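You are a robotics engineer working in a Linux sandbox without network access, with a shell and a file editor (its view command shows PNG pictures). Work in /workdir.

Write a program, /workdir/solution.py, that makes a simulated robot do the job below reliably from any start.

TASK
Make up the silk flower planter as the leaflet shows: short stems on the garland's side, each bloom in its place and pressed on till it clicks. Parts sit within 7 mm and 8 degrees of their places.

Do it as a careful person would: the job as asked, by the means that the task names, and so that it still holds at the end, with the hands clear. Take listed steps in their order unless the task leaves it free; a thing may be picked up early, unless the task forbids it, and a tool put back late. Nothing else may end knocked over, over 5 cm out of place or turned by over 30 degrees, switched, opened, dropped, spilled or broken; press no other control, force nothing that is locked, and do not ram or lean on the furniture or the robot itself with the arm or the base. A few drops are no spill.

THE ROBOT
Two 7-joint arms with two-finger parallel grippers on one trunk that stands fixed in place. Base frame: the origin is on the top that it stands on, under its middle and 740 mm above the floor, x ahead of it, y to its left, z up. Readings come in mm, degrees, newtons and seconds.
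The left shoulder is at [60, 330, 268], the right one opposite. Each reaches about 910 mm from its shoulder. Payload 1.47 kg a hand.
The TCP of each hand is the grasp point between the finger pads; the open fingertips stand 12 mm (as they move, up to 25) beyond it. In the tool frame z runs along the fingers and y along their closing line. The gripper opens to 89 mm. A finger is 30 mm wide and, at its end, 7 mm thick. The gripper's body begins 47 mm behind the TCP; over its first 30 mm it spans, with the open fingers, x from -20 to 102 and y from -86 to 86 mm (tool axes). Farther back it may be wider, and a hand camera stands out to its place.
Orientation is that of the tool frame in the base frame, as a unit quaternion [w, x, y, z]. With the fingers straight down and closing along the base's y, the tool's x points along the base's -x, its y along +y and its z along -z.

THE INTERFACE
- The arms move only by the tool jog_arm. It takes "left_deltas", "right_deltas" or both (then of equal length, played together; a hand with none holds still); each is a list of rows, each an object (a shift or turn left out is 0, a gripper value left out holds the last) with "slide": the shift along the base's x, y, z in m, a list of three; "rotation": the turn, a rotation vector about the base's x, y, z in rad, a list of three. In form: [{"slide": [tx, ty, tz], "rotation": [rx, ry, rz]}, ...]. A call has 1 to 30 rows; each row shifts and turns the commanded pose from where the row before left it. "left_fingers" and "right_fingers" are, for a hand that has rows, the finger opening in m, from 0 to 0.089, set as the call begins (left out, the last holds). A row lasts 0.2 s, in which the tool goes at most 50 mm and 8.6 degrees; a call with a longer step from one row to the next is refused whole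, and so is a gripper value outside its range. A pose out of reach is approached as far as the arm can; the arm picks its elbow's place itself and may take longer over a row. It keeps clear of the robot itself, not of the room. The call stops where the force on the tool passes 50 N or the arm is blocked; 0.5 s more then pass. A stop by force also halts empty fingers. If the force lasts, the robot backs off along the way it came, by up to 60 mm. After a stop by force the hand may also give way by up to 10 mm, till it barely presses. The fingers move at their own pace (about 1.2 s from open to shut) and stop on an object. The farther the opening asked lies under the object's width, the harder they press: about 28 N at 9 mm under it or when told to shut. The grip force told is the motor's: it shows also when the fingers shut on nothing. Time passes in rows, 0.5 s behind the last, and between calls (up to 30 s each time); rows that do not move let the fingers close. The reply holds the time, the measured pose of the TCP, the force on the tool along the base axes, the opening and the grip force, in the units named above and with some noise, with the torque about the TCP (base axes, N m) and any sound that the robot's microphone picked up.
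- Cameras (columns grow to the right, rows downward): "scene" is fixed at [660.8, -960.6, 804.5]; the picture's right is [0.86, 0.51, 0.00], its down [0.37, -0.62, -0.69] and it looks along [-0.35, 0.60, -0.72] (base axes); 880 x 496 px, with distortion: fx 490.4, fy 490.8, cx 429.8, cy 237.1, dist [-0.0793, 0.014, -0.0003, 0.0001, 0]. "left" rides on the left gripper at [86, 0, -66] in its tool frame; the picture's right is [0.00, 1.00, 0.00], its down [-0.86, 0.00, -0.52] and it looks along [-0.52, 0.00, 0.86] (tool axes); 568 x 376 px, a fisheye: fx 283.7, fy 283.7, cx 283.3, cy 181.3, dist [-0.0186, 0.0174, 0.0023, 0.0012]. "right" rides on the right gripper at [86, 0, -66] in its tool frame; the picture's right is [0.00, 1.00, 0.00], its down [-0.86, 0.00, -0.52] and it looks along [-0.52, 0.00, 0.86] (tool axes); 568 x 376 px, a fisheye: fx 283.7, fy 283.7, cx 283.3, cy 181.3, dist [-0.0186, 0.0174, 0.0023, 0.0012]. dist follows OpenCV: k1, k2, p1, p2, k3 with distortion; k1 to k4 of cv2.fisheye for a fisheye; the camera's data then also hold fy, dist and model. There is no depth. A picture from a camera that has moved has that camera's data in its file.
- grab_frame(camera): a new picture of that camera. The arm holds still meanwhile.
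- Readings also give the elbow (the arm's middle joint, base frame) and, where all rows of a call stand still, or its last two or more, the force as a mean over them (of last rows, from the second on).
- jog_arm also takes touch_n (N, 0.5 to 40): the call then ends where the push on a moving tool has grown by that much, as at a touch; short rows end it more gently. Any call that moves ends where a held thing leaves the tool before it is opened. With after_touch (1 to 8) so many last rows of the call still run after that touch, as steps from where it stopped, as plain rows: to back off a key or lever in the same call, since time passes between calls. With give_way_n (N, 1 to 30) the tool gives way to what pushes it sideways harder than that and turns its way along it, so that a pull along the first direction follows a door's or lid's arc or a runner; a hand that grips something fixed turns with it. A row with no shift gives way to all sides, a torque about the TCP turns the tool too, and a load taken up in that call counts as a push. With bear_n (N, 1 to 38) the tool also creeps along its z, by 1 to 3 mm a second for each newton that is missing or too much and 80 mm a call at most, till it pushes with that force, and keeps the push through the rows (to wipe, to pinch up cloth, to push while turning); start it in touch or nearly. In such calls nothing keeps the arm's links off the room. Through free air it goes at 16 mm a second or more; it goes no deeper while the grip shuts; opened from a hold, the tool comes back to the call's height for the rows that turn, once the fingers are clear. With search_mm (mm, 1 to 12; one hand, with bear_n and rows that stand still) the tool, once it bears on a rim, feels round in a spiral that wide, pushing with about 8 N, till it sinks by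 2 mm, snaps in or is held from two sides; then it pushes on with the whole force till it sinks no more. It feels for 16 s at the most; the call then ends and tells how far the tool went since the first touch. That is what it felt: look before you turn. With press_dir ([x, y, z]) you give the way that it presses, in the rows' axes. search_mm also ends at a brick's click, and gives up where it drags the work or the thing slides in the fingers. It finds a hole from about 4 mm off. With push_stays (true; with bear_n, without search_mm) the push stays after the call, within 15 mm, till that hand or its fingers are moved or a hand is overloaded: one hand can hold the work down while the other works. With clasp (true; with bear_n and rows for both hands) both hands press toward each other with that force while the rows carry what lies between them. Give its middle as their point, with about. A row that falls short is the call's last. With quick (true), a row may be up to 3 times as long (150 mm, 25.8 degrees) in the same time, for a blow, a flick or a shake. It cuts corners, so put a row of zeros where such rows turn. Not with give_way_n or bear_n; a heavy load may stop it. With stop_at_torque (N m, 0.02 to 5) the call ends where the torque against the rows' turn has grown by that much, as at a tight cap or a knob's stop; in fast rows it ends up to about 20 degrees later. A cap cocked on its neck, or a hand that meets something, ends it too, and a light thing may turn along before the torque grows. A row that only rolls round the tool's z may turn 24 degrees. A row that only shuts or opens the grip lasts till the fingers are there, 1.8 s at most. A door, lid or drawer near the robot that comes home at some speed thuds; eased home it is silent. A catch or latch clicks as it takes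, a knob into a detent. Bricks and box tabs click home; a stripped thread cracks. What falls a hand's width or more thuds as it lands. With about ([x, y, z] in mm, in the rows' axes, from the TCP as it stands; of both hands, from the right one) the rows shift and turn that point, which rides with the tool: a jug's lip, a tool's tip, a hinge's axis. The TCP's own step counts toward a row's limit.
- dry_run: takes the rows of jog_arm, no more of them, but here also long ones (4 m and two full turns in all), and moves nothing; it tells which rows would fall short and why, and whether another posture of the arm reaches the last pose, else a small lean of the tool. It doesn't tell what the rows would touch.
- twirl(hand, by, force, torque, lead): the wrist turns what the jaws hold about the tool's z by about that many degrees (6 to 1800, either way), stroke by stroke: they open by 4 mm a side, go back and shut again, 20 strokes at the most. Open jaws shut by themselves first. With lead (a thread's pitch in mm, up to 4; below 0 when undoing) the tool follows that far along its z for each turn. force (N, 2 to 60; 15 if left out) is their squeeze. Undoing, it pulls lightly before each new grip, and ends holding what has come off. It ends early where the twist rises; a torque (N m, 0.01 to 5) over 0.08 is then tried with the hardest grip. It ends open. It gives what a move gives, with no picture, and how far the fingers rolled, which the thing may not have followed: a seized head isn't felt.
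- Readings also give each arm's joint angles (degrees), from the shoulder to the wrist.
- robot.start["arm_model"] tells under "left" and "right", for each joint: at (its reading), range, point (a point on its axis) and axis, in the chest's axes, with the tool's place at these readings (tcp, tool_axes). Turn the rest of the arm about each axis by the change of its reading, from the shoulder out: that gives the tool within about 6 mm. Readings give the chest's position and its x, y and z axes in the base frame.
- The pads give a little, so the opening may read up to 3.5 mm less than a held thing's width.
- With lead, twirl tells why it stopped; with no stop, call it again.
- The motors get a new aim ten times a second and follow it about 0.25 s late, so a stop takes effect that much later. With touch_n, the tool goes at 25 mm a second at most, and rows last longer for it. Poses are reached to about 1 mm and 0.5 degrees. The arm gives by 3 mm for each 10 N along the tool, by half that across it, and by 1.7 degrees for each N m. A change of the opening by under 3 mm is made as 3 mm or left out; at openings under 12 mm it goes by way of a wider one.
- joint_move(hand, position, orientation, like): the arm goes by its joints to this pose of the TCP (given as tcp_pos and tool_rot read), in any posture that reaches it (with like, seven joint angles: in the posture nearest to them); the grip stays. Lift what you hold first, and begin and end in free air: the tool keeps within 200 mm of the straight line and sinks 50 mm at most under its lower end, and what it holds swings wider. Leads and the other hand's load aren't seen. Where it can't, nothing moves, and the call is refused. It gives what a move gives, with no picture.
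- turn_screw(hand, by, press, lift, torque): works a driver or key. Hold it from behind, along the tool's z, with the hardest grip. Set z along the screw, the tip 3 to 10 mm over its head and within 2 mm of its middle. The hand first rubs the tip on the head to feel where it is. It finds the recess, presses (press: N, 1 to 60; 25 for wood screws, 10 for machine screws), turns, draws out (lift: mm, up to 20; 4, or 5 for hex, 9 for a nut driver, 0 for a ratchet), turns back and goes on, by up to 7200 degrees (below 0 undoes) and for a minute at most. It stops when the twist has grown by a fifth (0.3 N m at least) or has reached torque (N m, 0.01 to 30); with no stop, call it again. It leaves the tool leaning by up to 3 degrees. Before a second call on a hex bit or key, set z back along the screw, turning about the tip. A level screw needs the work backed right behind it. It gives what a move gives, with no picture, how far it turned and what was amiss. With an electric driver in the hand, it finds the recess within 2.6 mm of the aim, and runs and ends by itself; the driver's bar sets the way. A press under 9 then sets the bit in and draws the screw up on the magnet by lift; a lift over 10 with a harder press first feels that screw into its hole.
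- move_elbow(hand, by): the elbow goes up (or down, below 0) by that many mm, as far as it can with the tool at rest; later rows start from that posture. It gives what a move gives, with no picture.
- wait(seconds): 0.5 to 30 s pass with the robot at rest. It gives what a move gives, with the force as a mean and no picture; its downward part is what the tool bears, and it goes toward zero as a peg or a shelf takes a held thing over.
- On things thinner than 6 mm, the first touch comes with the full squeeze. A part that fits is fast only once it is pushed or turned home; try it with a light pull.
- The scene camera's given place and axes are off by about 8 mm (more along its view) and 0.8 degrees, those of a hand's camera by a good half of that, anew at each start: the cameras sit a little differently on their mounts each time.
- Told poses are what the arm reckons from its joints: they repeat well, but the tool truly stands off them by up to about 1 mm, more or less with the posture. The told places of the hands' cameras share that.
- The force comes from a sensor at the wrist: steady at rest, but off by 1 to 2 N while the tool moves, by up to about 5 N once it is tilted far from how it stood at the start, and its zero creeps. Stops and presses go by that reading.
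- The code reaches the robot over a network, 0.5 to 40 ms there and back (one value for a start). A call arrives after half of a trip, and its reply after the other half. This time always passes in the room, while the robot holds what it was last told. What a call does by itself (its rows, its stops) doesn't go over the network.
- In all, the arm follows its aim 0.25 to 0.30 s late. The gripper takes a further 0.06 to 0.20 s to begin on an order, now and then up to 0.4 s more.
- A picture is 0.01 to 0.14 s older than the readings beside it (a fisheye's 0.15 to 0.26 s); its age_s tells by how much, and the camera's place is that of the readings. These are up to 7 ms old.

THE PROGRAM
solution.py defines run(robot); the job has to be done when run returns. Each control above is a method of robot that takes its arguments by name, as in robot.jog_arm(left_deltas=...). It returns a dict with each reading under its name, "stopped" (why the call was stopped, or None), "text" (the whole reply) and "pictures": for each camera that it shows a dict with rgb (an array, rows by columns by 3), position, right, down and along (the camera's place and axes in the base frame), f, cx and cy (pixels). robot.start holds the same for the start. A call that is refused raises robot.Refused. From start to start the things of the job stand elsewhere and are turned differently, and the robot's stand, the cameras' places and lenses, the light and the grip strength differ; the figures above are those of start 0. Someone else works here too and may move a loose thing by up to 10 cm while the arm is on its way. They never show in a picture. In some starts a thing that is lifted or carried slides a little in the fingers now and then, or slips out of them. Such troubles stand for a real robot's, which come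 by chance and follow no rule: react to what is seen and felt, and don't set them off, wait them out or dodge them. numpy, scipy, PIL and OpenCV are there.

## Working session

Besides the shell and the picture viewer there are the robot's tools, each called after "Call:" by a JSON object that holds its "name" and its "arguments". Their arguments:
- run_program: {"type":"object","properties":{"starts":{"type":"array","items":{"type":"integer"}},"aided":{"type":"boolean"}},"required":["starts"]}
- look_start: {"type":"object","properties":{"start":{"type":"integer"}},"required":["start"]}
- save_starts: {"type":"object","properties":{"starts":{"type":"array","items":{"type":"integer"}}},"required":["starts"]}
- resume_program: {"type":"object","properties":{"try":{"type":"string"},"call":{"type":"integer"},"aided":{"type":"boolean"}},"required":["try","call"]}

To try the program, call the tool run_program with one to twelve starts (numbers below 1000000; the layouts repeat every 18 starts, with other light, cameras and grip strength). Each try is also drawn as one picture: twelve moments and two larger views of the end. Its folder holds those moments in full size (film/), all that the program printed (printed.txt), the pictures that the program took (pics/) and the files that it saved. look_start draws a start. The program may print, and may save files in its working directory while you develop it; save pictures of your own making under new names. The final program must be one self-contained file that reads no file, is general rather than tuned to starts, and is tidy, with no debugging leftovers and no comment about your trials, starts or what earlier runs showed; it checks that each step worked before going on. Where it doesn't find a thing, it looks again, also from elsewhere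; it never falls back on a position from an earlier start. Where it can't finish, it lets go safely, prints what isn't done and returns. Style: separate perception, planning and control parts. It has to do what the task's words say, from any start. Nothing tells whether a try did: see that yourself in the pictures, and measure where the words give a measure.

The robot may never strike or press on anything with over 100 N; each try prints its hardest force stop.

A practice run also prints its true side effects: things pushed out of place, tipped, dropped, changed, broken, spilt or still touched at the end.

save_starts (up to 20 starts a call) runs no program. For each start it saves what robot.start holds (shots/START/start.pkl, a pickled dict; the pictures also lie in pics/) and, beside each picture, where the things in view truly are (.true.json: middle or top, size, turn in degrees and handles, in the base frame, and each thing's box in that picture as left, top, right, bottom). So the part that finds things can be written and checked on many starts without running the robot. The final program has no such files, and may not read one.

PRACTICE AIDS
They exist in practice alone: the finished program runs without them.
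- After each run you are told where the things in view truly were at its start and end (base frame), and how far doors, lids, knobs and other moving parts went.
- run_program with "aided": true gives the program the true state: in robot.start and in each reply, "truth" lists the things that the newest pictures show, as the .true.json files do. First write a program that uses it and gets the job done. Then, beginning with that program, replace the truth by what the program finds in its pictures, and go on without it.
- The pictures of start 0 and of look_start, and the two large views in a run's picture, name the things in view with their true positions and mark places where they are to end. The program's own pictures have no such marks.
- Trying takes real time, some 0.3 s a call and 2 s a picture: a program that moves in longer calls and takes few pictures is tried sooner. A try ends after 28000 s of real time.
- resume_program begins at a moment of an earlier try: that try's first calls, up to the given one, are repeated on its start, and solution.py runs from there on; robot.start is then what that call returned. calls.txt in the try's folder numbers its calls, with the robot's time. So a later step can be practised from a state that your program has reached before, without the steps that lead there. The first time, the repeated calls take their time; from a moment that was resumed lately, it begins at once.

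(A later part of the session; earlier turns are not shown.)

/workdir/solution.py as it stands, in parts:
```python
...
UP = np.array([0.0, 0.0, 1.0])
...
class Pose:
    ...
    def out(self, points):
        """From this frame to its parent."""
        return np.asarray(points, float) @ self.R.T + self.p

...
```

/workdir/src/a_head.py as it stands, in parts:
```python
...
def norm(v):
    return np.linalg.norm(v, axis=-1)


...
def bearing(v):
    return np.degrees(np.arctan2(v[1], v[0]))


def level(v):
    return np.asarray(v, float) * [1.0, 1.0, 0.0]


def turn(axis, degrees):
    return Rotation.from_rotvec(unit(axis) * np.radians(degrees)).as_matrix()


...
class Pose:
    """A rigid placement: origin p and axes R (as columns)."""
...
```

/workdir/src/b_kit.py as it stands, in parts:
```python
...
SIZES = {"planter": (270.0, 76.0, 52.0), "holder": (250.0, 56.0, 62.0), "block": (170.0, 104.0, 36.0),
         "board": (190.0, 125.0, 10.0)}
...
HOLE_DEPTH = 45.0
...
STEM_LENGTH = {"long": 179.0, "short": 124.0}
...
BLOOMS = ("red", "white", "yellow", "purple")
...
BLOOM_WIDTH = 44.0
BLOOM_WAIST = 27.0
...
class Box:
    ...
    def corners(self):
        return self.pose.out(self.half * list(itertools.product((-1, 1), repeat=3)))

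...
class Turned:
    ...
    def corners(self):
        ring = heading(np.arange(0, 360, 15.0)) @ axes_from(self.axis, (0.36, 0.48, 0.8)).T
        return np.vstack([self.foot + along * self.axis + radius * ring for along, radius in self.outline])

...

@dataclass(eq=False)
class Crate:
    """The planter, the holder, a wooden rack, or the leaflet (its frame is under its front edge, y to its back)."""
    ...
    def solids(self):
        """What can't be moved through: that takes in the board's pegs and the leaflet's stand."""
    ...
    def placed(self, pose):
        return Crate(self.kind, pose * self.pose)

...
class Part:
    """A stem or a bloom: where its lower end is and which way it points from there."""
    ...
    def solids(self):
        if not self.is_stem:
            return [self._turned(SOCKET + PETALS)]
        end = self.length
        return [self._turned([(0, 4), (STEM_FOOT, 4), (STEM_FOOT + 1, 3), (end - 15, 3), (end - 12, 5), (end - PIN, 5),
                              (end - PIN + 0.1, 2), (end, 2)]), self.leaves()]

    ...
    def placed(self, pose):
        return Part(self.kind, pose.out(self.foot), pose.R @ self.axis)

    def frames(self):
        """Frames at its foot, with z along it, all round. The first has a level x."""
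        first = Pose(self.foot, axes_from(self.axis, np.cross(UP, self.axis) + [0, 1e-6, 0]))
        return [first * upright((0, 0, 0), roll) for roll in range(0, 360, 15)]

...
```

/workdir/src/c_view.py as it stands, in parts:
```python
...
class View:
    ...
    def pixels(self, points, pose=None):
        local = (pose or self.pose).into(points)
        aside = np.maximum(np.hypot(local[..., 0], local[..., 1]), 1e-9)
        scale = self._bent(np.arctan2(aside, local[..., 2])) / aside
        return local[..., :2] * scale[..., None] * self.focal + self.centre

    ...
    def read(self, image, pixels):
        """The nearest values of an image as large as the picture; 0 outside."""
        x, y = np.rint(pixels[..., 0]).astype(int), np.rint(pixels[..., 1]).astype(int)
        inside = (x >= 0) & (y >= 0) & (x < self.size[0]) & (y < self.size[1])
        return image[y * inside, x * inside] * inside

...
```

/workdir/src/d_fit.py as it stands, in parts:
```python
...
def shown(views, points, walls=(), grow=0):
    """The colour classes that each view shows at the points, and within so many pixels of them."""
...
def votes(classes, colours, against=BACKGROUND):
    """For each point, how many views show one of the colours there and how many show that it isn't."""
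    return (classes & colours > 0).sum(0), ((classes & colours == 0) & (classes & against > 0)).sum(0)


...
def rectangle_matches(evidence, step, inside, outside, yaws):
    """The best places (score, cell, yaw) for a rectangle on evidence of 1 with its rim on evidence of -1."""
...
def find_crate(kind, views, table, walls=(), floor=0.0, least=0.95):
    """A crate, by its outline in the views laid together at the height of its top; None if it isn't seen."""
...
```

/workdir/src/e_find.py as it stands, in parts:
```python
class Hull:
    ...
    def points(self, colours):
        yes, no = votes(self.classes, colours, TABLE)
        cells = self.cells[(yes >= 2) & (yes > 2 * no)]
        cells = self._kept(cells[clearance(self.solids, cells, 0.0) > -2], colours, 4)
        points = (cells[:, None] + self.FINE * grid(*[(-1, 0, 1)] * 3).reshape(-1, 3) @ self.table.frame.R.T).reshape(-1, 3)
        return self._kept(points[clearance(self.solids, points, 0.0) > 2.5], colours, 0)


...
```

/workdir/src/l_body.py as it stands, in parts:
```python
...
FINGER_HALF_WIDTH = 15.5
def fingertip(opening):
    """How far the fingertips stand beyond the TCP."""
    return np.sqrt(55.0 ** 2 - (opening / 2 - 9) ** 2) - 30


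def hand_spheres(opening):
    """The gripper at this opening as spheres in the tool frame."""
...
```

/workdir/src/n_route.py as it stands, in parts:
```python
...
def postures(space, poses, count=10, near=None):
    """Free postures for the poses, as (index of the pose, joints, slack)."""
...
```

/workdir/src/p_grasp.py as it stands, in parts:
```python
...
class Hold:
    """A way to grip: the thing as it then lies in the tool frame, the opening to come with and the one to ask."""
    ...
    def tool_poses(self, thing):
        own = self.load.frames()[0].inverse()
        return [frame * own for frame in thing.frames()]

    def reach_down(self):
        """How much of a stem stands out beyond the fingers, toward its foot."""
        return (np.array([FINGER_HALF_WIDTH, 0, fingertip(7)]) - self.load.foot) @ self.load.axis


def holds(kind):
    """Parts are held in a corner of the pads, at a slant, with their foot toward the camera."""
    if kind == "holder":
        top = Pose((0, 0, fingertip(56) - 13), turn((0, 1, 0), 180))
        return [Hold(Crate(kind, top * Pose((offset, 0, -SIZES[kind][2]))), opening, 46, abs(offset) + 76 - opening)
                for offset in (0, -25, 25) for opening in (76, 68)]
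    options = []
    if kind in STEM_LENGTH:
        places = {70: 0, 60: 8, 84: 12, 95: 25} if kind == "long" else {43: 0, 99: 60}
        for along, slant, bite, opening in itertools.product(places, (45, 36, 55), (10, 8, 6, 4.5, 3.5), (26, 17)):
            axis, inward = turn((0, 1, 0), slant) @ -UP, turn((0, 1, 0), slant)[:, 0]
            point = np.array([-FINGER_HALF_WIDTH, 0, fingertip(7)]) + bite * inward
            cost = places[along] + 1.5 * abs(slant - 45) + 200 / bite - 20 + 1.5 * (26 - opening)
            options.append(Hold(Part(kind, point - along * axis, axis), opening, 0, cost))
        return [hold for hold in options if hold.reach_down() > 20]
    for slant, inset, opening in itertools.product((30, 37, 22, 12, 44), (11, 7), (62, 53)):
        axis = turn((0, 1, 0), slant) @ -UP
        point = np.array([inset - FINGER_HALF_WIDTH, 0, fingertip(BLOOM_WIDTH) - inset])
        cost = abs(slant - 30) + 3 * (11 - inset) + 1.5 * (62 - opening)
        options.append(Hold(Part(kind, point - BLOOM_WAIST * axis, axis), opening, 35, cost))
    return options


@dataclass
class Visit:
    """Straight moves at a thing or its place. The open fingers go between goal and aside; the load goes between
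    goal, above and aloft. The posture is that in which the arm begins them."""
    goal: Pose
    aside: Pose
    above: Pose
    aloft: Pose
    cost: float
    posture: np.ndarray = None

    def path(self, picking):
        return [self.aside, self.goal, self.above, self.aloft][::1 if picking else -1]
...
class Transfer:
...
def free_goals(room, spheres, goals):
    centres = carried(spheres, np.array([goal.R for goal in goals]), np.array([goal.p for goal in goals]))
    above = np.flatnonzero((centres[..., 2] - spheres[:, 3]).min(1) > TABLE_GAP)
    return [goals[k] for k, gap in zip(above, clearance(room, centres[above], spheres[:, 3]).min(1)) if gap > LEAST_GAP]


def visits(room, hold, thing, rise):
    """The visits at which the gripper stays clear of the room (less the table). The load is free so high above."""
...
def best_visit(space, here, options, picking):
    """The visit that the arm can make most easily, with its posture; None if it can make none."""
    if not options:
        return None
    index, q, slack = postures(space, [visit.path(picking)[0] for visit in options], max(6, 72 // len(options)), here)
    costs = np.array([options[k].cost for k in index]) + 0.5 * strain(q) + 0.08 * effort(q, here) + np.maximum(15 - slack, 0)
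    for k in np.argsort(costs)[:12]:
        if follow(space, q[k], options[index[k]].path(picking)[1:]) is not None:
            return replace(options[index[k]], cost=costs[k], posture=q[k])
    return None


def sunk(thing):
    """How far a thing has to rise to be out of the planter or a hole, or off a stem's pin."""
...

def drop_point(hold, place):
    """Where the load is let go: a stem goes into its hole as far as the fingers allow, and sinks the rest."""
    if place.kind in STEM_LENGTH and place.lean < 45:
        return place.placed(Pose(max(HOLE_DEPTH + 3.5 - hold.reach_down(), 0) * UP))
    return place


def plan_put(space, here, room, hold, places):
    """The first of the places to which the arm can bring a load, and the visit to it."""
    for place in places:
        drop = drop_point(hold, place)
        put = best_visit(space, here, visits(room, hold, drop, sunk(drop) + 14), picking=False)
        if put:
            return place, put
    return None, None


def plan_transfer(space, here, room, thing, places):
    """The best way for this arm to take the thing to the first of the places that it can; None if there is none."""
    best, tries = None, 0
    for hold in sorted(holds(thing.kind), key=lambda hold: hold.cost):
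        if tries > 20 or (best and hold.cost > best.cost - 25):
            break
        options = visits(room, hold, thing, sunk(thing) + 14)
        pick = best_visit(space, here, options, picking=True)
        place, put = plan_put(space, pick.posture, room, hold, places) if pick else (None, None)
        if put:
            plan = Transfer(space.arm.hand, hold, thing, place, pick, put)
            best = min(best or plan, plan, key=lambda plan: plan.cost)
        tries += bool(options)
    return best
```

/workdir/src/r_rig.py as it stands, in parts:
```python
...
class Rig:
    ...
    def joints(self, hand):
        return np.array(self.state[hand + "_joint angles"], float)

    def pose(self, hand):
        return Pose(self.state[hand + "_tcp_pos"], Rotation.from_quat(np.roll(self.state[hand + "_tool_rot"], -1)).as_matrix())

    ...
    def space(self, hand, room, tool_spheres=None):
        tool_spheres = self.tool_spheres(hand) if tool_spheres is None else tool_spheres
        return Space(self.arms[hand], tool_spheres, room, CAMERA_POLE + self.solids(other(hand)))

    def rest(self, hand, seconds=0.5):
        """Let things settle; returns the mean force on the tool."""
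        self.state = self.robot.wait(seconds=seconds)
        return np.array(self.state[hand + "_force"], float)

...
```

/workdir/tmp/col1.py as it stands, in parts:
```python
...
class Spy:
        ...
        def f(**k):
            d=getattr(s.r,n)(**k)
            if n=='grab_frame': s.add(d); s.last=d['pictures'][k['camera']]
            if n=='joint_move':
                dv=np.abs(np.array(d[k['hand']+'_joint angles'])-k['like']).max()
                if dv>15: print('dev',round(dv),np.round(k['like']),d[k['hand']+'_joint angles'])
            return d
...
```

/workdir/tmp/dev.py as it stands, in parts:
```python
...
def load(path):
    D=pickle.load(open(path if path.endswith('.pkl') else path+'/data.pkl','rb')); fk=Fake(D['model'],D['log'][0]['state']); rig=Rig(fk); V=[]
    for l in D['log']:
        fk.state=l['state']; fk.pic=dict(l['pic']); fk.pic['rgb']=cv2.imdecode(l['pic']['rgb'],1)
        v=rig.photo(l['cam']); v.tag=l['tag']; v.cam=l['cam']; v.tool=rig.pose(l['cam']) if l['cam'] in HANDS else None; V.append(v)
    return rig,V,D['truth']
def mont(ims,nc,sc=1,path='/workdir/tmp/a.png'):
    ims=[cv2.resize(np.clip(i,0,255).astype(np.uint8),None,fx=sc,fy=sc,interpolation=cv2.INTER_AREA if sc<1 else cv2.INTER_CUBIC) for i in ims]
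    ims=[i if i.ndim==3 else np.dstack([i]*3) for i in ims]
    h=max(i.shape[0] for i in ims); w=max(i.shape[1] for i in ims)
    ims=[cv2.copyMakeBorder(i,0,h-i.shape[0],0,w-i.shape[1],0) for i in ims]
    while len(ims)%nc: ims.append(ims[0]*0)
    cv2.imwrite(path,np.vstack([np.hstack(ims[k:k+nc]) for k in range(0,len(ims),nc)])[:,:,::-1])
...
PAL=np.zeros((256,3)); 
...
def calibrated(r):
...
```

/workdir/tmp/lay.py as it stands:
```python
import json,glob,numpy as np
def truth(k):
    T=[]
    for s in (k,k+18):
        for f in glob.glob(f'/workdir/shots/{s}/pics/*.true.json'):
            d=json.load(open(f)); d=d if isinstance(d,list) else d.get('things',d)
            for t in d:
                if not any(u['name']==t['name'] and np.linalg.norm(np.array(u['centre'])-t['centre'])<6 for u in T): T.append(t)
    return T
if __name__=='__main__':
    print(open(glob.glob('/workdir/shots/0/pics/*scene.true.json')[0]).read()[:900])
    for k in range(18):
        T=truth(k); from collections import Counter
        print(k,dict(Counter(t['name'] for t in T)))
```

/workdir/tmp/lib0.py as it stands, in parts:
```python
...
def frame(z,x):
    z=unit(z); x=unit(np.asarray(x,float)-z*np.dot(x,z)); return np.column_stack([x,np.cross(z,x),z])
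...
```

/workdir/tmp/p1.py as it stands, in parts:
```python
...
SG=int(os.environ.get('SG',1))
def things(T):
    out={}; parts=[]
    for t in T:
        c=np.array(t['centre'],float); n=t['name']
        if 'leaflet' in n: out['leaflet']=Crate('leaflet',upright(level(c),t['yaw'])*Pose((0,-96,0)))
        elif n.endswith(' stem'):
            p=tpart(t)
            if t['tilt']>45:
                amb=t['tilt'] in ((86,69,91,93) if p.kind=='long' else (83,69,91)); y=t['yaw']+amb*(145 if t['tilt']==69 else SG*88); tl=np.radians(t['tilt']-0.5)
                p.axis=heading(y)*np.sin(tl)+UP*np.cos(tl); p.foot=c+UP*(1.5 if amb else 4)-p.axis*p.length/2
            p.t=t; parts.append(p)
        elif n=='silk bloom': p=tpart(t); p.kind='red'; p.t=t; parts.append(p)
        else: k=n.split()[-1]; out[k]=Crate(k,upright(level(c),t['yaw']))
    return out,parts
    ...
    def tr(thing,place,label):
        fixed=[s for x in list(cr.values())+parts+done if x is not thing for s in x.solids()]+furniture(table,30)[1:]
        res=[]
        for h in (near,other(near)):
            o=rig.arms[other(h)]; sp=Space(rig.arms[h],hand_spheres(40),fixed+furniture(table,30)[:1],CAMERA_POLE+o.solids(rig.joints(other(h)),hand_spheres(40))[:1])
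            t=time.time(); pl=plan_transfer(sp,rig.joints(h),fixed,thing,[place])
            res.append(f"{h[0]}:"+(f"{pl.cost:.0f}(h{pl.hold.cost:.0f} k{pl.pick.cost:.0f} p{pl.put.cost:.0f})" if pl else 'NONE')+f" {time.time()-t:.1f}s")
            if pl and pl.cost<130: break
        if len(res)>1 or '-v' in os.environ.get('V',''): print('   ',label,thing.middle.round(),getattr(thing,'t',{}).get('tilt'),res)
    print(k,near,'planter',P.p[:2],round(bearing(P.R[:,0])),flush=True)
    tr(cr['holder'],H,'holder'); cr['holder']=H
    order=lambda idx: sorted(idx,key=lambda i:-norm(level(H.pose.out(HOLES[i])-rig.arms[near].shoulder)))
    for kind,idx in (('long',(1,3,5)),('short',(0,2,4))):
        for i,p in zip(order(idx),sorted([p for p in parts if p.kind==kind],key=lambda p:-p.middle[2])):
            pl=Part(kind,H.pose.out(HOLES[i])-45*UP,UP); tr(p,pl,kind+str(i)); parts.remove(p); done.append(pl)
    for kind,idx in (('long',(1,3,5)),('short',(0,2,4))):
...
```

```bash
cd /workdir && python3 - <<'EOF'
p='/workdir/tmp/p1.py'; s=open(p).read()
s=s.replace('''            if pl and pl.cost<130: break
''','''            if pl and pl.cost<130: break
            if not pl and os.environ.get('D'):
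                c=[]
                for hd in sorted(holds(thing.kind),key=lambda h:h.cost):
                    a=visits(fixed,hd,thing,sunk(thing)+14); d=drop_point(hd,place); b=visits(fixed,hd,d,sunk(d)+14)
                    c.append((len(free_goals(fixed,hand_spheres(hd.opening),hd.tool_poses(thing))),len(a),int(best_visit(sp,rig.joints(h),a,True) is not None),len(b),int(len(a) and best_visit(sp,rig.joints(h),b,False) is not None)))
                print('      ',label,h,'goals,visits,ik,putvisits,putik',np.sum(np.array(c)>0,0),len(c),'both',sum(x[2] and x[4] for x in c))
''')
s=s.replace('''    tr(cr['holder'],H,'holder')''','''    if os.environ.get('D'):
        im=np.full((700,700,3),255,np.uint8); f=lambda P:np.rint(np.stack([350-sg*(P[...,1]-sg*250)*0.75*sg,620-P[...,0]*0.75],-1)).astype(np.int32)
        for x in list(cr.values())+parts:
            for so in x.solids()[:(1 if x.kind=='leaflet' else 9)]: cv2.polylines(im,[cv2.convexHull(f(so.corners()))],True,{'holder':(0,150,0),'red':(255,0,0),'planter':(0,0,255)}.get(x.kind,(0,0,0)))
        cv2.circle(im,tuple(f(P.out([0,-38,0]))),5,(0,0,255),-1)
        for a,r in (((60,330,0),55),((60,-330,0),55),((-12,0,0),52)): cv2.circle(im,tuple(f(np.array(a))),int(r*.75),(90,90,90),2)
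        cv2.putText(im,str(k),(10,30),0,1,(0,0,0),2); IMS.append(im); mont(IMS,3,0.9,'/workdir/tmp/'+os.environ['D']+'.png')
    tr(cr['holder'],H,'holder')''').replace("def things","IMS=[]\ndef things")
open(p,'w').write(s)
EOF
export OMP_NUM_THREADS=1; (D=a timeout 550 python3 tmp/p1.py 0 2 3 6 7 9 > tmp/o1.txt 2>&1 &) ; D=b timeout 550 python3 tmp/p1.py 8 10 11 12 13 14 > tmp/o2.txt 2>&1; sleep 45; cat tmp/o1.txt tmp/o2.txt
```

```text
0 right planter [ 323. -425.] -132
       short4 right goals,visits,ik,putvisits,putik [50 50  8 50 42] 50 both 8
       short4 left goals,visits,ik,putvisits,putik [50 50 15 50 50] 50 both 15
    short4 [ 269. -274.   16.] 78 ['r:NONE 0.5s', 'l:NONE 0.7s']
2 right planter [ 325. -326.] -128
       long5 right goals,visits,ik,putvisits,putik [  0   0   0 120   0] 120 both 0
       long5 left goals,visits,ik,putvisits,putik [  0   0   0 120   0] 120 both 0
    long5 [ 287. -103.   10.] 86 ['r:NONE 0.2s', 'l:NONE 0.2s']
       bloom2 right goals,visits,ik,putvisits,putik [20 20 20  0  0] 20 both 0
       bloom2 left goals,visits,ik,putvisits,putik [20 20  0  0  0] 20 both 0
    bloom2 [ 375. -433.   27.] 0 ['r:NONE 1.8s', 'l:NONE 1.4s']
       bloom4 right goals,visits,ik,putvisits,putik [20 20 20  0  0] 20 both 0
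       bloom4 left goals,visits,ik,putvisits,putik [20 20  0  0  0] 20 both 0
    bloom4 [ 601. -470.   37.] 0 ['r:NONE 1.5s', 'l:NONE 1.0s']
3 left planter [352. 277.] -136
       long5 left goals,visits,ik,putvisits,putik [ 75  75   0 120  75] 120 both 0
       long5 right goals,visits,ik,putvisits,putik [ 75  75   0 120  73] 120 both 0
    long5 [734. 297.  10.] 86 ['l:NONE 0.5s', 'r:NONE 0.5s']
6 right planter [ 380. -290.] -45
    short4 [  92. -223.   16.] 78 ['r:141(h51 k53 p38) 0.8s', 'l:96(h27 k31 p38) 1.7s']
       short2 right goals,visits,ik,putvisits,putik [50 50  5 50 50] 50 both 5
       short2 left goals,visits,ik,putvisits,putik [50 50 11 50  9] 50 both 7
    short2 [ 206. -352.   16.] 78 ['r:NONE 0.5s', 'l:NONE 0.6s']
7 left planter [339. 269.] -135
       short4 left goals,visits,ik,putvisits,putik [50 50  5 50 42] 50 both 4
    short4 [293. 370.  16.] 78 ['l:NONE 0.6s', 'r:104(h24 k19 p61) 1.7s']
9 right planter [ 278. -348.] 68
    long3 [342.  20.  12.] 91 ['r:178(h61 k79 p38) 0.6s', 'l:183(h46 k91 p46) 0.7s']
       short0 right goals,visits,ik,putvisits,putik [50 50  0 50 50] 50 both 0
       short0 left goals,visits,ik,putvisits,putik [50 50 26 50  0] 50 both 0
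    short0 [ 141. -208.   16.] 78 ['r:NONE 0.6s', 'l:NONE 1.9s']
       bloom4 right goals,visits,ik,putvisits,putik [20 20 20  0  0] 20 both 0
       bloom4 left goals,visits,ik,putvisits,putik [20 20  0  0  0] 20 both 0
    bloom4 [ 509. -594.   27.] 0 ['r:NONE 1.5s', 'l:NONE 1.0s']
       bloom2 right goals,visits,ik,putvisits,putik [20 20 20  0  0] 20 both 0
       bloom2 left goals,visits,ik,putvisits,putik [20 20  0  0  0] 20 both 0
    bloom2 [ 697. -493.   27.] 0 ['r:NONE 1.8s', 'l:NONE 1.4s']
8 right planter [ 368. -297.] -45
       short0 right goals,visits,ik,putvisits,putik [50 50 11 50 50] 50 both 11
    short0 [ 106. -223.   16.] 78 ['r:NONE 0.5s', 'l:102(h13 k50 p38) 1.3s']
10 left planter [339. 269.] -135
       long5 left goals,visits,ik,putvisits,putik [ 16   0   0 120   0] 120 both 0
       long5 right goals,visits,ik,putvisits,putik [ 16   0   0 120   0] 120 both 0
    long5 [539. 329.  10.] 86 ['l:NONE 0.3s', 'r:NONE 0.3s']
11 right planter [ 393. -293.] -46
    long5 [187.  34.  15.] 83 ['r:184(h78 k95 p11) 0.8s', 'l:166(h62 k90 p14) 1.0s']
       short2 left goals,visits,ik,putvisits,putik [50 50 12 50 12] 50 both 8
    short2 [  91. -205.   16.] 78 ['r:151(h60 k76 p15) 0.5s', 'l:NONE 0.7s']
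    short0 [384. -32.  16.] 78 ['r:186(h80 k97 p9) 1.7s', 'l:190(h80 k94 p17) 1.7s']
12 left planter [343. 252.] -138
       short2 left goals,visits,ik,putvisits,putik [50 50  0 50 50] 50 both 0
       short2 right goals,visits,ik,putvisits,putik [50 50  0 50  6] 50 both 0
    short2 [681. 527.  16.] 78 ['l:NONE 0.4s', 'r:NONE 0.4s']
13 right planter [ 368. -297.] -45
       long1 right goals,visits,ik,putvisits,putik [ 75  75  10 120  75] 120 both 10
       long1 left goals,visits,ik,putvisits,putik [ 75  75   0 120  75] 120 both 0
    long1 [ 159. -268.   10.] 86 ['r:NONE 0.6s', 'l:NONE 0.6s']
14 right planter [ 389. -307.] 134
       long5 right goals,visits,ik,putvisits,putik [ 75  75   0 120  75] 120 both 0
       long5 left goals,visits,ik,putvisits,putik [ 75  75   0 120  75] 120 both 0
    long5 [  18. -135.   10.] 86 ['r:NONE 0.5s', 'l:NONE 0.6s']
```

View /workdir/tmp/a.png

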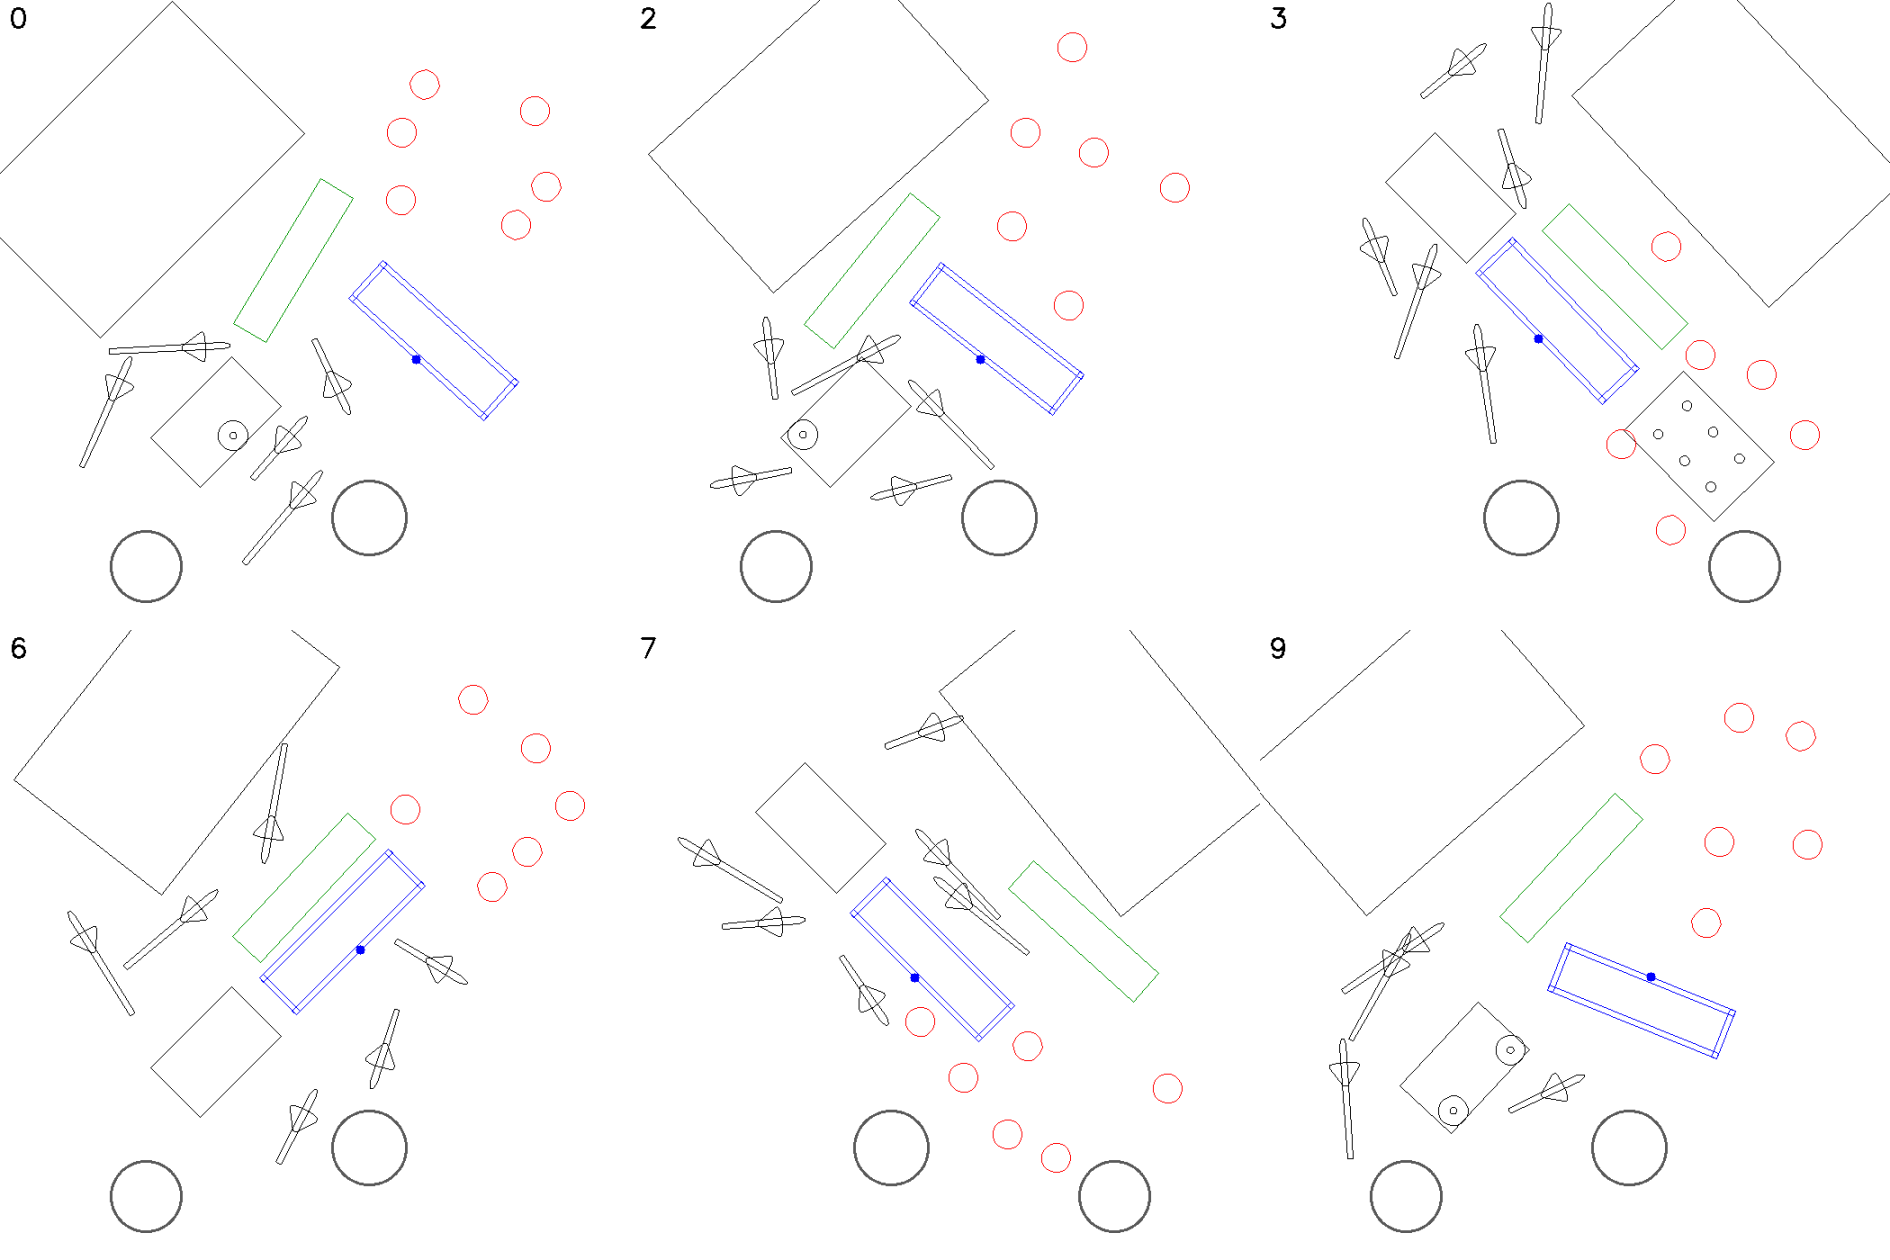

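View /workdir/tmp/b.png

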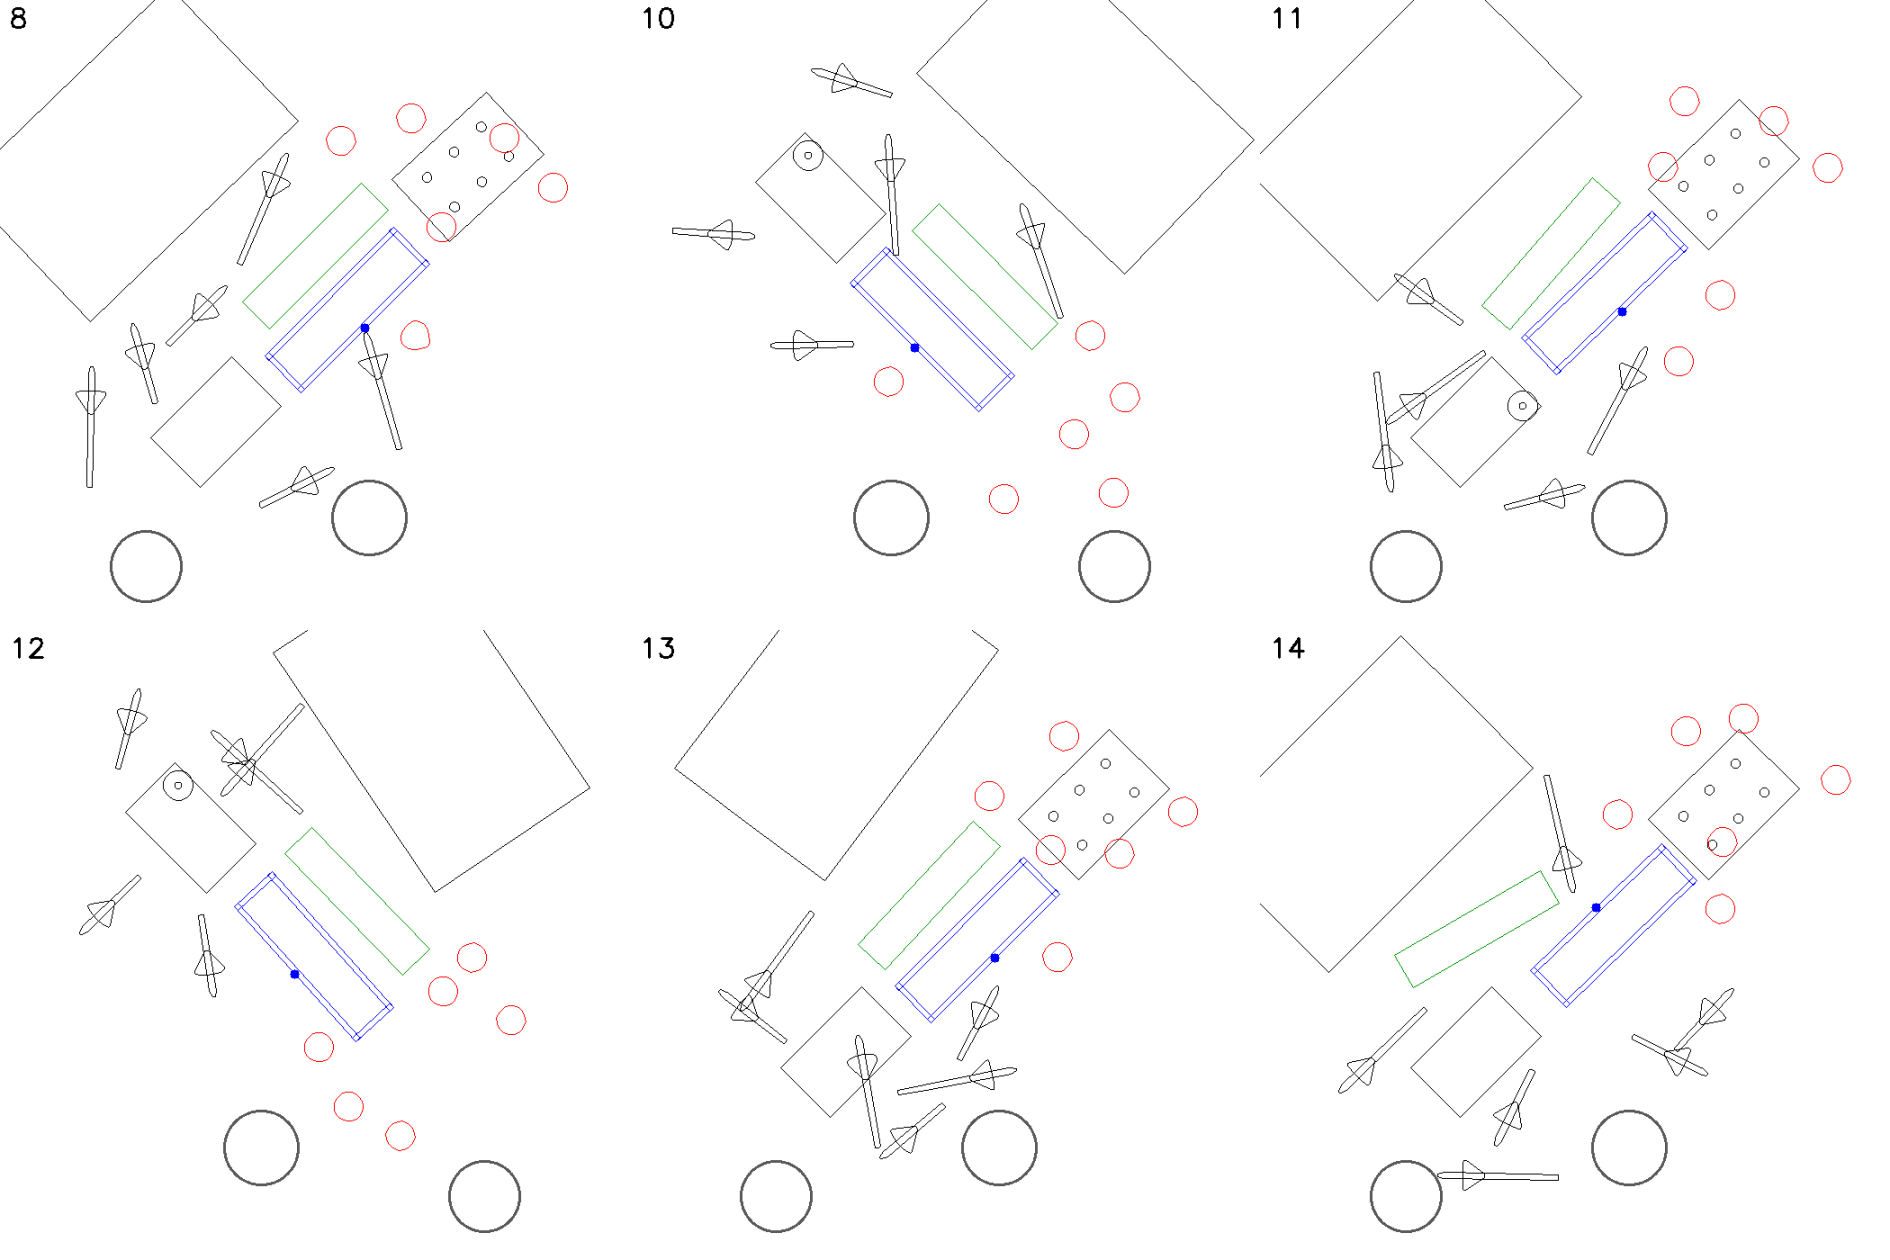

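```bash
cd /workdir && python3 - <<'EOF'
p='src/p_grasp.py'; s=open(p).read()
a=s.index('    def reach_down(self):'); b=s.index('@dataclass\nclass Visit')
s=s[:a]+'''    def reach_down(self):
        """How much of a stem stands out beyond the fingers, toward its foot."""
        return ((np.array([(x, 0, fingertip(7)) for x in (-FINGER_HALF_WIDTH, FINGER_HALF_WIDTH)]) - self.load.foot)
                @ self.load.axis).min()


def holder_holds():
    top = Pose((0, 0, fingertip(56) - 13), turn((0, 1, 0), 180))
    return [[Hold(Crate("holder", top * Pose((offset, 0, -SIZES["holder"][2]))), opening, 46, abs(offset) + 76 - opening)
             for opening in (76, 68)] for offset in (0, -25, 25)]


def stem_holds(kind, slants):
    """Stems are held in a corner of the pads, under the leaves or else over them. Above 0, the slant turns the foot
    toward the camera. The bite is how far the corner reaches past the stem."""
    spans = {76: 0, 64: 8, 90: 12, 103: 25} if kind == "long" else {52: 0, 108: 70}
    families = []
    for top, slant in itertools.product(spans, slants):
        axis, inward = turn((0, 1, 0), slant) @ -UP, np.sign(slant) * turn((0, 1, 0), slant)[:, 0]
        corner = np.array([-FINGER_HALF_WIDTH * np.sign(inward[0] + 1e-9 * slant), 0, fingertip(7)])
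        families.append([])
        for bite, opening in itertools.product((10, 8, 6, 4.5, 3.3), (26, 17)):
            along = top - min(bite * abs(axis[2] / axis[0]), 14) if abs(slant) <= 90 else top - 22
            cost = spans[top] + 1.2 * slants.index(slant) * 8 + 200 / bite - 20 + 1.5 * (26 - opening)
            families[-1].append(Hold(Part(kind, corner + bite * inward - along * axis, axis), opening, 0, cost))
    return families


def bloom_holds(kind):
    """Blooms are held by their waist near a corner of the pads, with the socket slanted toward the camera."""
    families = []
    for slant in (30, 37, 22, 44, 12):
        axis = turn((0, 1, 0), slant) @ -UP
        families.append([])
        for inset, opening in itertools.product((11, 7), (62, 53)):
            point = np.array([inset - FINGER_HALF_WIDTH, 0, fingertip(BLOOM_WIDTH) - inset])
            cost = abs(slant - 30) + 3 * (11 - inset) + 1.5 * (62 - opening)
            families[-1].append(Hold(Part(kind, point - BLOOM_WAIST * axis, axis), opening, 35, cost))
    return families


def holds(kind, mounting):
    """Families of holds that turn the arm alike, the best first."""
    if kind == "holder":
        families = holder_holds()
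    elif kind in BLOOMS:
        families = bloom_holds(kind)
    else:
        families = stem_holds(kind, (45, 55, 36, 65) if mounting else (90, -90, 70, -115, 45, -135))
    return sorted((sorted(family, key=lambda hold: hold.cost) for family in families), key=lambda family: family[0].cost)


'''+s[b:]
a=s.index('def drop_point')
s=s[:a]+'''def drop_point(hold, place):
    """Where the load is let go: a stem goes as far down as the fingers allow, and sinks the rest."""
    if place.kind not in STEM_LENGTH:
        return place
    if place.lean < 45:
        return place.placed(Pose(max(HOLE_DEPTH + 3.5 - hold.reach_down(), 0) * UP))
    spheres = hand_spheres(hold.opening)
    lowest = max((pose.out(spheres[:, :3])[:, 2] - spheres[:, 3]).min() for pose in hold.tool_poses(place))
    return place.placed(Pose(max(2.5 - lowest, 0.5) * UP))


def put_visits(room, hold, place):
    drop = drop_point(hold, place)
    return visits(room, hold, drop, sunk(drop) + 14)


def plan_transfer(space, here, room, thing, place, mounting=True):
    """The best way for this arm to take the thing to the place; None if there is none."""
    best = None
    for family in holds(thing.kind, mounting):
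        if best and family[0].cost > best.cost - 25:
            break
        options = []
        for hold in family:
            if len(options) == 3:
                break
            picks = visits(room, hold, thing, sunk(thing) + 14)
            puts = put_visits(room, hold, place) if picks else []
            if puts:
                options.append((hold.cost + min(v.cost for v in picks) + min(v.cost for v in puts), hold, picks, puts))
        for _, hold, picks, puts in sorted(options, key=lambda option: option[0])[:2]:
            pick = best_visit(space, here, picks, picking=True)
            put = pick and best_visit(space, pick.posture, puts, picking=False)
            if put:
                plan = Transfer(space.arm.hand, hold, thing, place, pick, put)
                best = min(best or plan, plan, key=lambda plan: plan.cost)
                break
    return best


'''
s=s.replace("1.2 * slants.index(slant) * 8","10 * slants.index(slant)")
s=s.replace('''    index, q, slack = postures(space, [visit.path''','''    options = sorted(options, key=lambda visit: visit.cost)[::len(options) // 25 + 1]
    index, q, slack = postures(space, [visit.path''')
open(p,'w').write(s)
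p='src/b_kit.py'; s=open(p).read()
s=s.replace("for roll in range(0, 360, 15)]","for roll in np.arange(0, 360, 7.5)]")
open(p,'w').write(s)
p='tmp/p1.py'; s=open(p).read()
s=s.replace("fixed,thing,[place])","fixed,thing,place)")
a=s.index("            if not pl and os.environ.get('D')"); b=s.index("        if len(res)>1")
s=s[:a]+'''            if not pl and thing.kind in STEM_LENGTH:
                ok=[]
                for fam in holds(thing.kind,False):
                    for hd in fam:
                        a=visits(fixed,hd,thing,sunk(thing)+14); v=best_visit(sp,rig.joints(h),a,True)
                        if v: ok.append(round(hd.cost+v.cost)); break
                res.append(('stage',sorted(ok)[:3]))
'''+s[b:]
open(p,'w').write(s)
EOF
export OMP_NUM_THREADS=1; (SG=-1 timeout 570 python3 tmp/p1.py  > tmp/o1.txt 2>&1 &) ; timeout 570 python3 tmp/p1.py > tmp/o2.txt 2>&1; sleep 5; grep -v planter tmp/o1.txt | cut -c1-170; cat tmp/o2.txt | cut -c1-170
```

```text
    short4 [ 269. -274.   16.] 78 ['r:141(h30 k42 p69) 2.5s', 'l:80(h10 k11 p60) 1.2s']
    long5 [ 287. -103.   10.] 86 ['r:NONE 0.4s', ('stage', []), 'l:NONE 0.4s', ('stage', [])]
    long5 [784. 345.  10.] 86 ['l:NONE 4.3s', ('stage', [34, 46, 47]), 'r:NONE 4.3s', ('stage', [])]
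    short2 [ 206. -352.   16.] 78 ['r:192(h100 k74 p18) 2.3s', 'l:122(h35 k16 p71) 2.3s']
    short4 [293. 370.  16.] 78 ['l:154(h35 k51 p67) 2.8s', 'r:73(h0 k20 p53) 1.5s']
    long1 [ 248. -349.   10.] 86 ['r:134(h68 k45 p20) 4.4s', 'l:NONE 5.0s', ('stage', [48, 51, 57])]
    short0 [ 106. -223.   16.] 78 ['r:141(h70 k60 p11) 2.7s', 'l:122(h35 k31 p55) 2.4s']
    holder [ 475. -244.   31.] None ['r:NONE 0.8s', 'l:52(h25 k6 p21) 0.2s']
    long5 [187.  34.  15.] 83 ['r:170(h56 k74 p40) 2.1s', 'l:174(h76 k81 p17) 2.0s']
    short2 [  91. -205.   16.] 78 ['r:160(h80 k66 p14) 2.4s', 'l:144(h35 k39 p70) 2.6s']
    long5 [  18. -135.   10.] 86 ['r:NONE 4.5s', ('stage', [79, 81, 94]), 'l:93(h47 k27 p19) 4.8s']
    short2 [ 197. -390.   10.] 83 ['r:140(h100 k28 p12) 1.4s', 'l:116(h85 k17 p14) 1.1s']
    short4 [ 250. -441.   10.] 83 ['r:143(h54 k42 p47) 2.3s', 'l:99(h34 k21 p43) 1.5s']
    short4 [678. 452.  10.] 83 ['l:143(h34 k28 p80) 2.1s', 'r:NONE 1.9s', ('stage', [])]
0 right planter [ 323. -425.] -132
    short4 [ 269. -274.   16.] 78 ['r:141(h30 k42 p69) 2.6s', 'l:80(h10 k11 p60) 1.3s']
1 right planter [ 322. -246.] -46
2 right planter [ 325. -326.] -128
    long5 [ 287. -103.   10.] 86 ['r:NONE 0.5s', ('stage', []), 'l:NONE 0.5s', ('stage', [])]
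3 left planter [352. 277.] -136
    long5 [734. 297.  10.] 86 ['l:NONE 4.3s', ('stage', [43, 59, 59]), 'r:NONE 4.3s', ('stage', [])]
4 left planter [351. 265.] -133
5 left planter [339. 269.] -135
6 right planter [ 380. -290.] -45
    short4 [  92. -223.   16.] 78 ['r:131(h70 k45 p16) 2.3s', 'l:95(h25 k30 p40) 1.3s']
    short2 [ 206. -352.   16.] 78 ['r:192(h100 k76 p16) 2.0s', 'l:124(h35 k16 p73) 2.1s']
7 left planter [339. 269.] -135
    short4 [293. 370.  16.] 78 ['l:147(h35 k46 p67) 2.7s', 'r:71(h0 k20 p51) 1.5s']
8 right planter [ 368. -297.] -45
    short0 [ 106. -223.   16.] 78 ['r:137(h70 k55 p12) 2.7s', 'l:121(h35 k31 p54) 2.5s']
9 right planter [ 278. -348.] 68
    long3 [342.  20.  12.] 91 ['r:156(h32 k84 p39) 1.2s', 'l:167(h32 k83 p51) 1.2s']
10 left planter [339. 269.] -135
    long5 [539. 329.  10.] 86 ['l:NONE 0.6s', ('stage', []), 'r:NONE 0.6s', ('stage', [])]
11 right planter [ 393. -293.] -46
    long5 [187.  34.  15.] 83 ['r:170(h56 k74 p40) 2.0s', 'l:161(h49 k96 p16) 2.0s']
    short2 [  91. -205.   16.] 78 ['r:148(h70 k66 p12) 2.3s', 'l:145(h35 k39 p71) 2.7s']
12 left planter [343. 252.] -138
13 right planter [ 368. -297.] -45
    long1 [ 159. -268.   10.] 86 ['r:NONE 4.0s', ('stage', [87, 106, 107]), 'l:149(h54 k49 p46) 4.2s']
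14 right planter [ 389. -307.] 134
    long5 [  18. -135.   10.] 86 ['r:NONE 4.6s', ('stage', [81, 85, 86]), 'l:NONE 4.3s', ('stage', [47, 62, 64])]
15 left planter [331. 255.] -133
16 left planter [339. 269.] -135
17 left planter [336. 252.] -132
```

```bash
cd /workdir && ls src && cat > tmp/t9.py <<'EOF'
exec(open('/workdir/tmp/dev.py').read())
rig,V,T,table,h=calibrated('015_start5'); C=[v for v in V if v.tag in('survey','calib')]
crates=[h]
for k in ('leaflet','planter'):
    crates.append(find_crate(k,C,table,[w for x in crates for w in x.walls()]))
print([(c.kind,c.pose.p.round(),round(bearing(c.pose.R[:,0]))) for c in crates]); print([(t['name'],t['centre'],t['yaw']) for t in T if 'b' in t['name'].split()[-1][0] and 'bloom' not in t['name'][-5:]])
walls=[w for x in crates for w in x.walls()]
ims=[]
for kind in ('block','board'):
    height, x, y, yaws = SIZES[kind][2], SIZES[kind][0] / 2, SIZES[kind][1] / 2, range(0, 180, 3)
    cells = table.points(5.0, [height])[:, :, 0]
    yes, no = votes(shown(C, cells, walls), WOOD, BACKGROUND); ev=(yes - 3 * no) / np.maximum(yes + 3 * no, 1)
    ims.append(ev.T*127+128)
    for score,cell,yaw in rectangle_matches(ev,5.0,(-x, x, -y, y), (-x - 14, x + 14, -y - 14, y + 14),yaws):
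        crate = Crate(kind, Pose(level(cells[cell]), table.frame.R @ turn(UP, yaw)))
        c2, share = fit(crate, C, walls, ON_TABLE, reaches=(12, 6, 3)); print(kind,round(score,2),round(share,2),crate.pose.p.round(),c2.pose.p.round())
c=np.array([534,435,30.]); vs=sorted([v for v in C if 0<v.pixels(c)[0]<568 and 0<v.pixels(c)[1]<376],key=lambda v:norm(v.pose.p-c))[:4]
mont([cv2.resize(i,(568,376)) for i in ims]+[PAL[v.classes] for v in vs[:2]]+[v.rgb for v in vs[:2]],2)
EOF
python3 tmp/t9.py
```

```text
a_head.py
b_kit.py
c_view.py
d_fit.py
e_find.py
k_kin.py
l_body.py
m_world.py
n_route.py
o_look.py
p_grasp.py
r_rig.py
[('holder', array([497., 220.,  -0.]), 38), ('leaflet', array([561., 112.,   0.]), -125), ('planter', array([340., 268.,  -0.]), -135)]
[('stem block', [534.0, 435.0, 18.0], -135.0), ('bloom board', [157.0, 96.0, 12.0], -135.0)]
block 0.6 0.25 [166.  94.   0.] [166.  94.  -0.]
board 0.79 0.57 [159.  94.   0.] [158.  95.  -0.]
```

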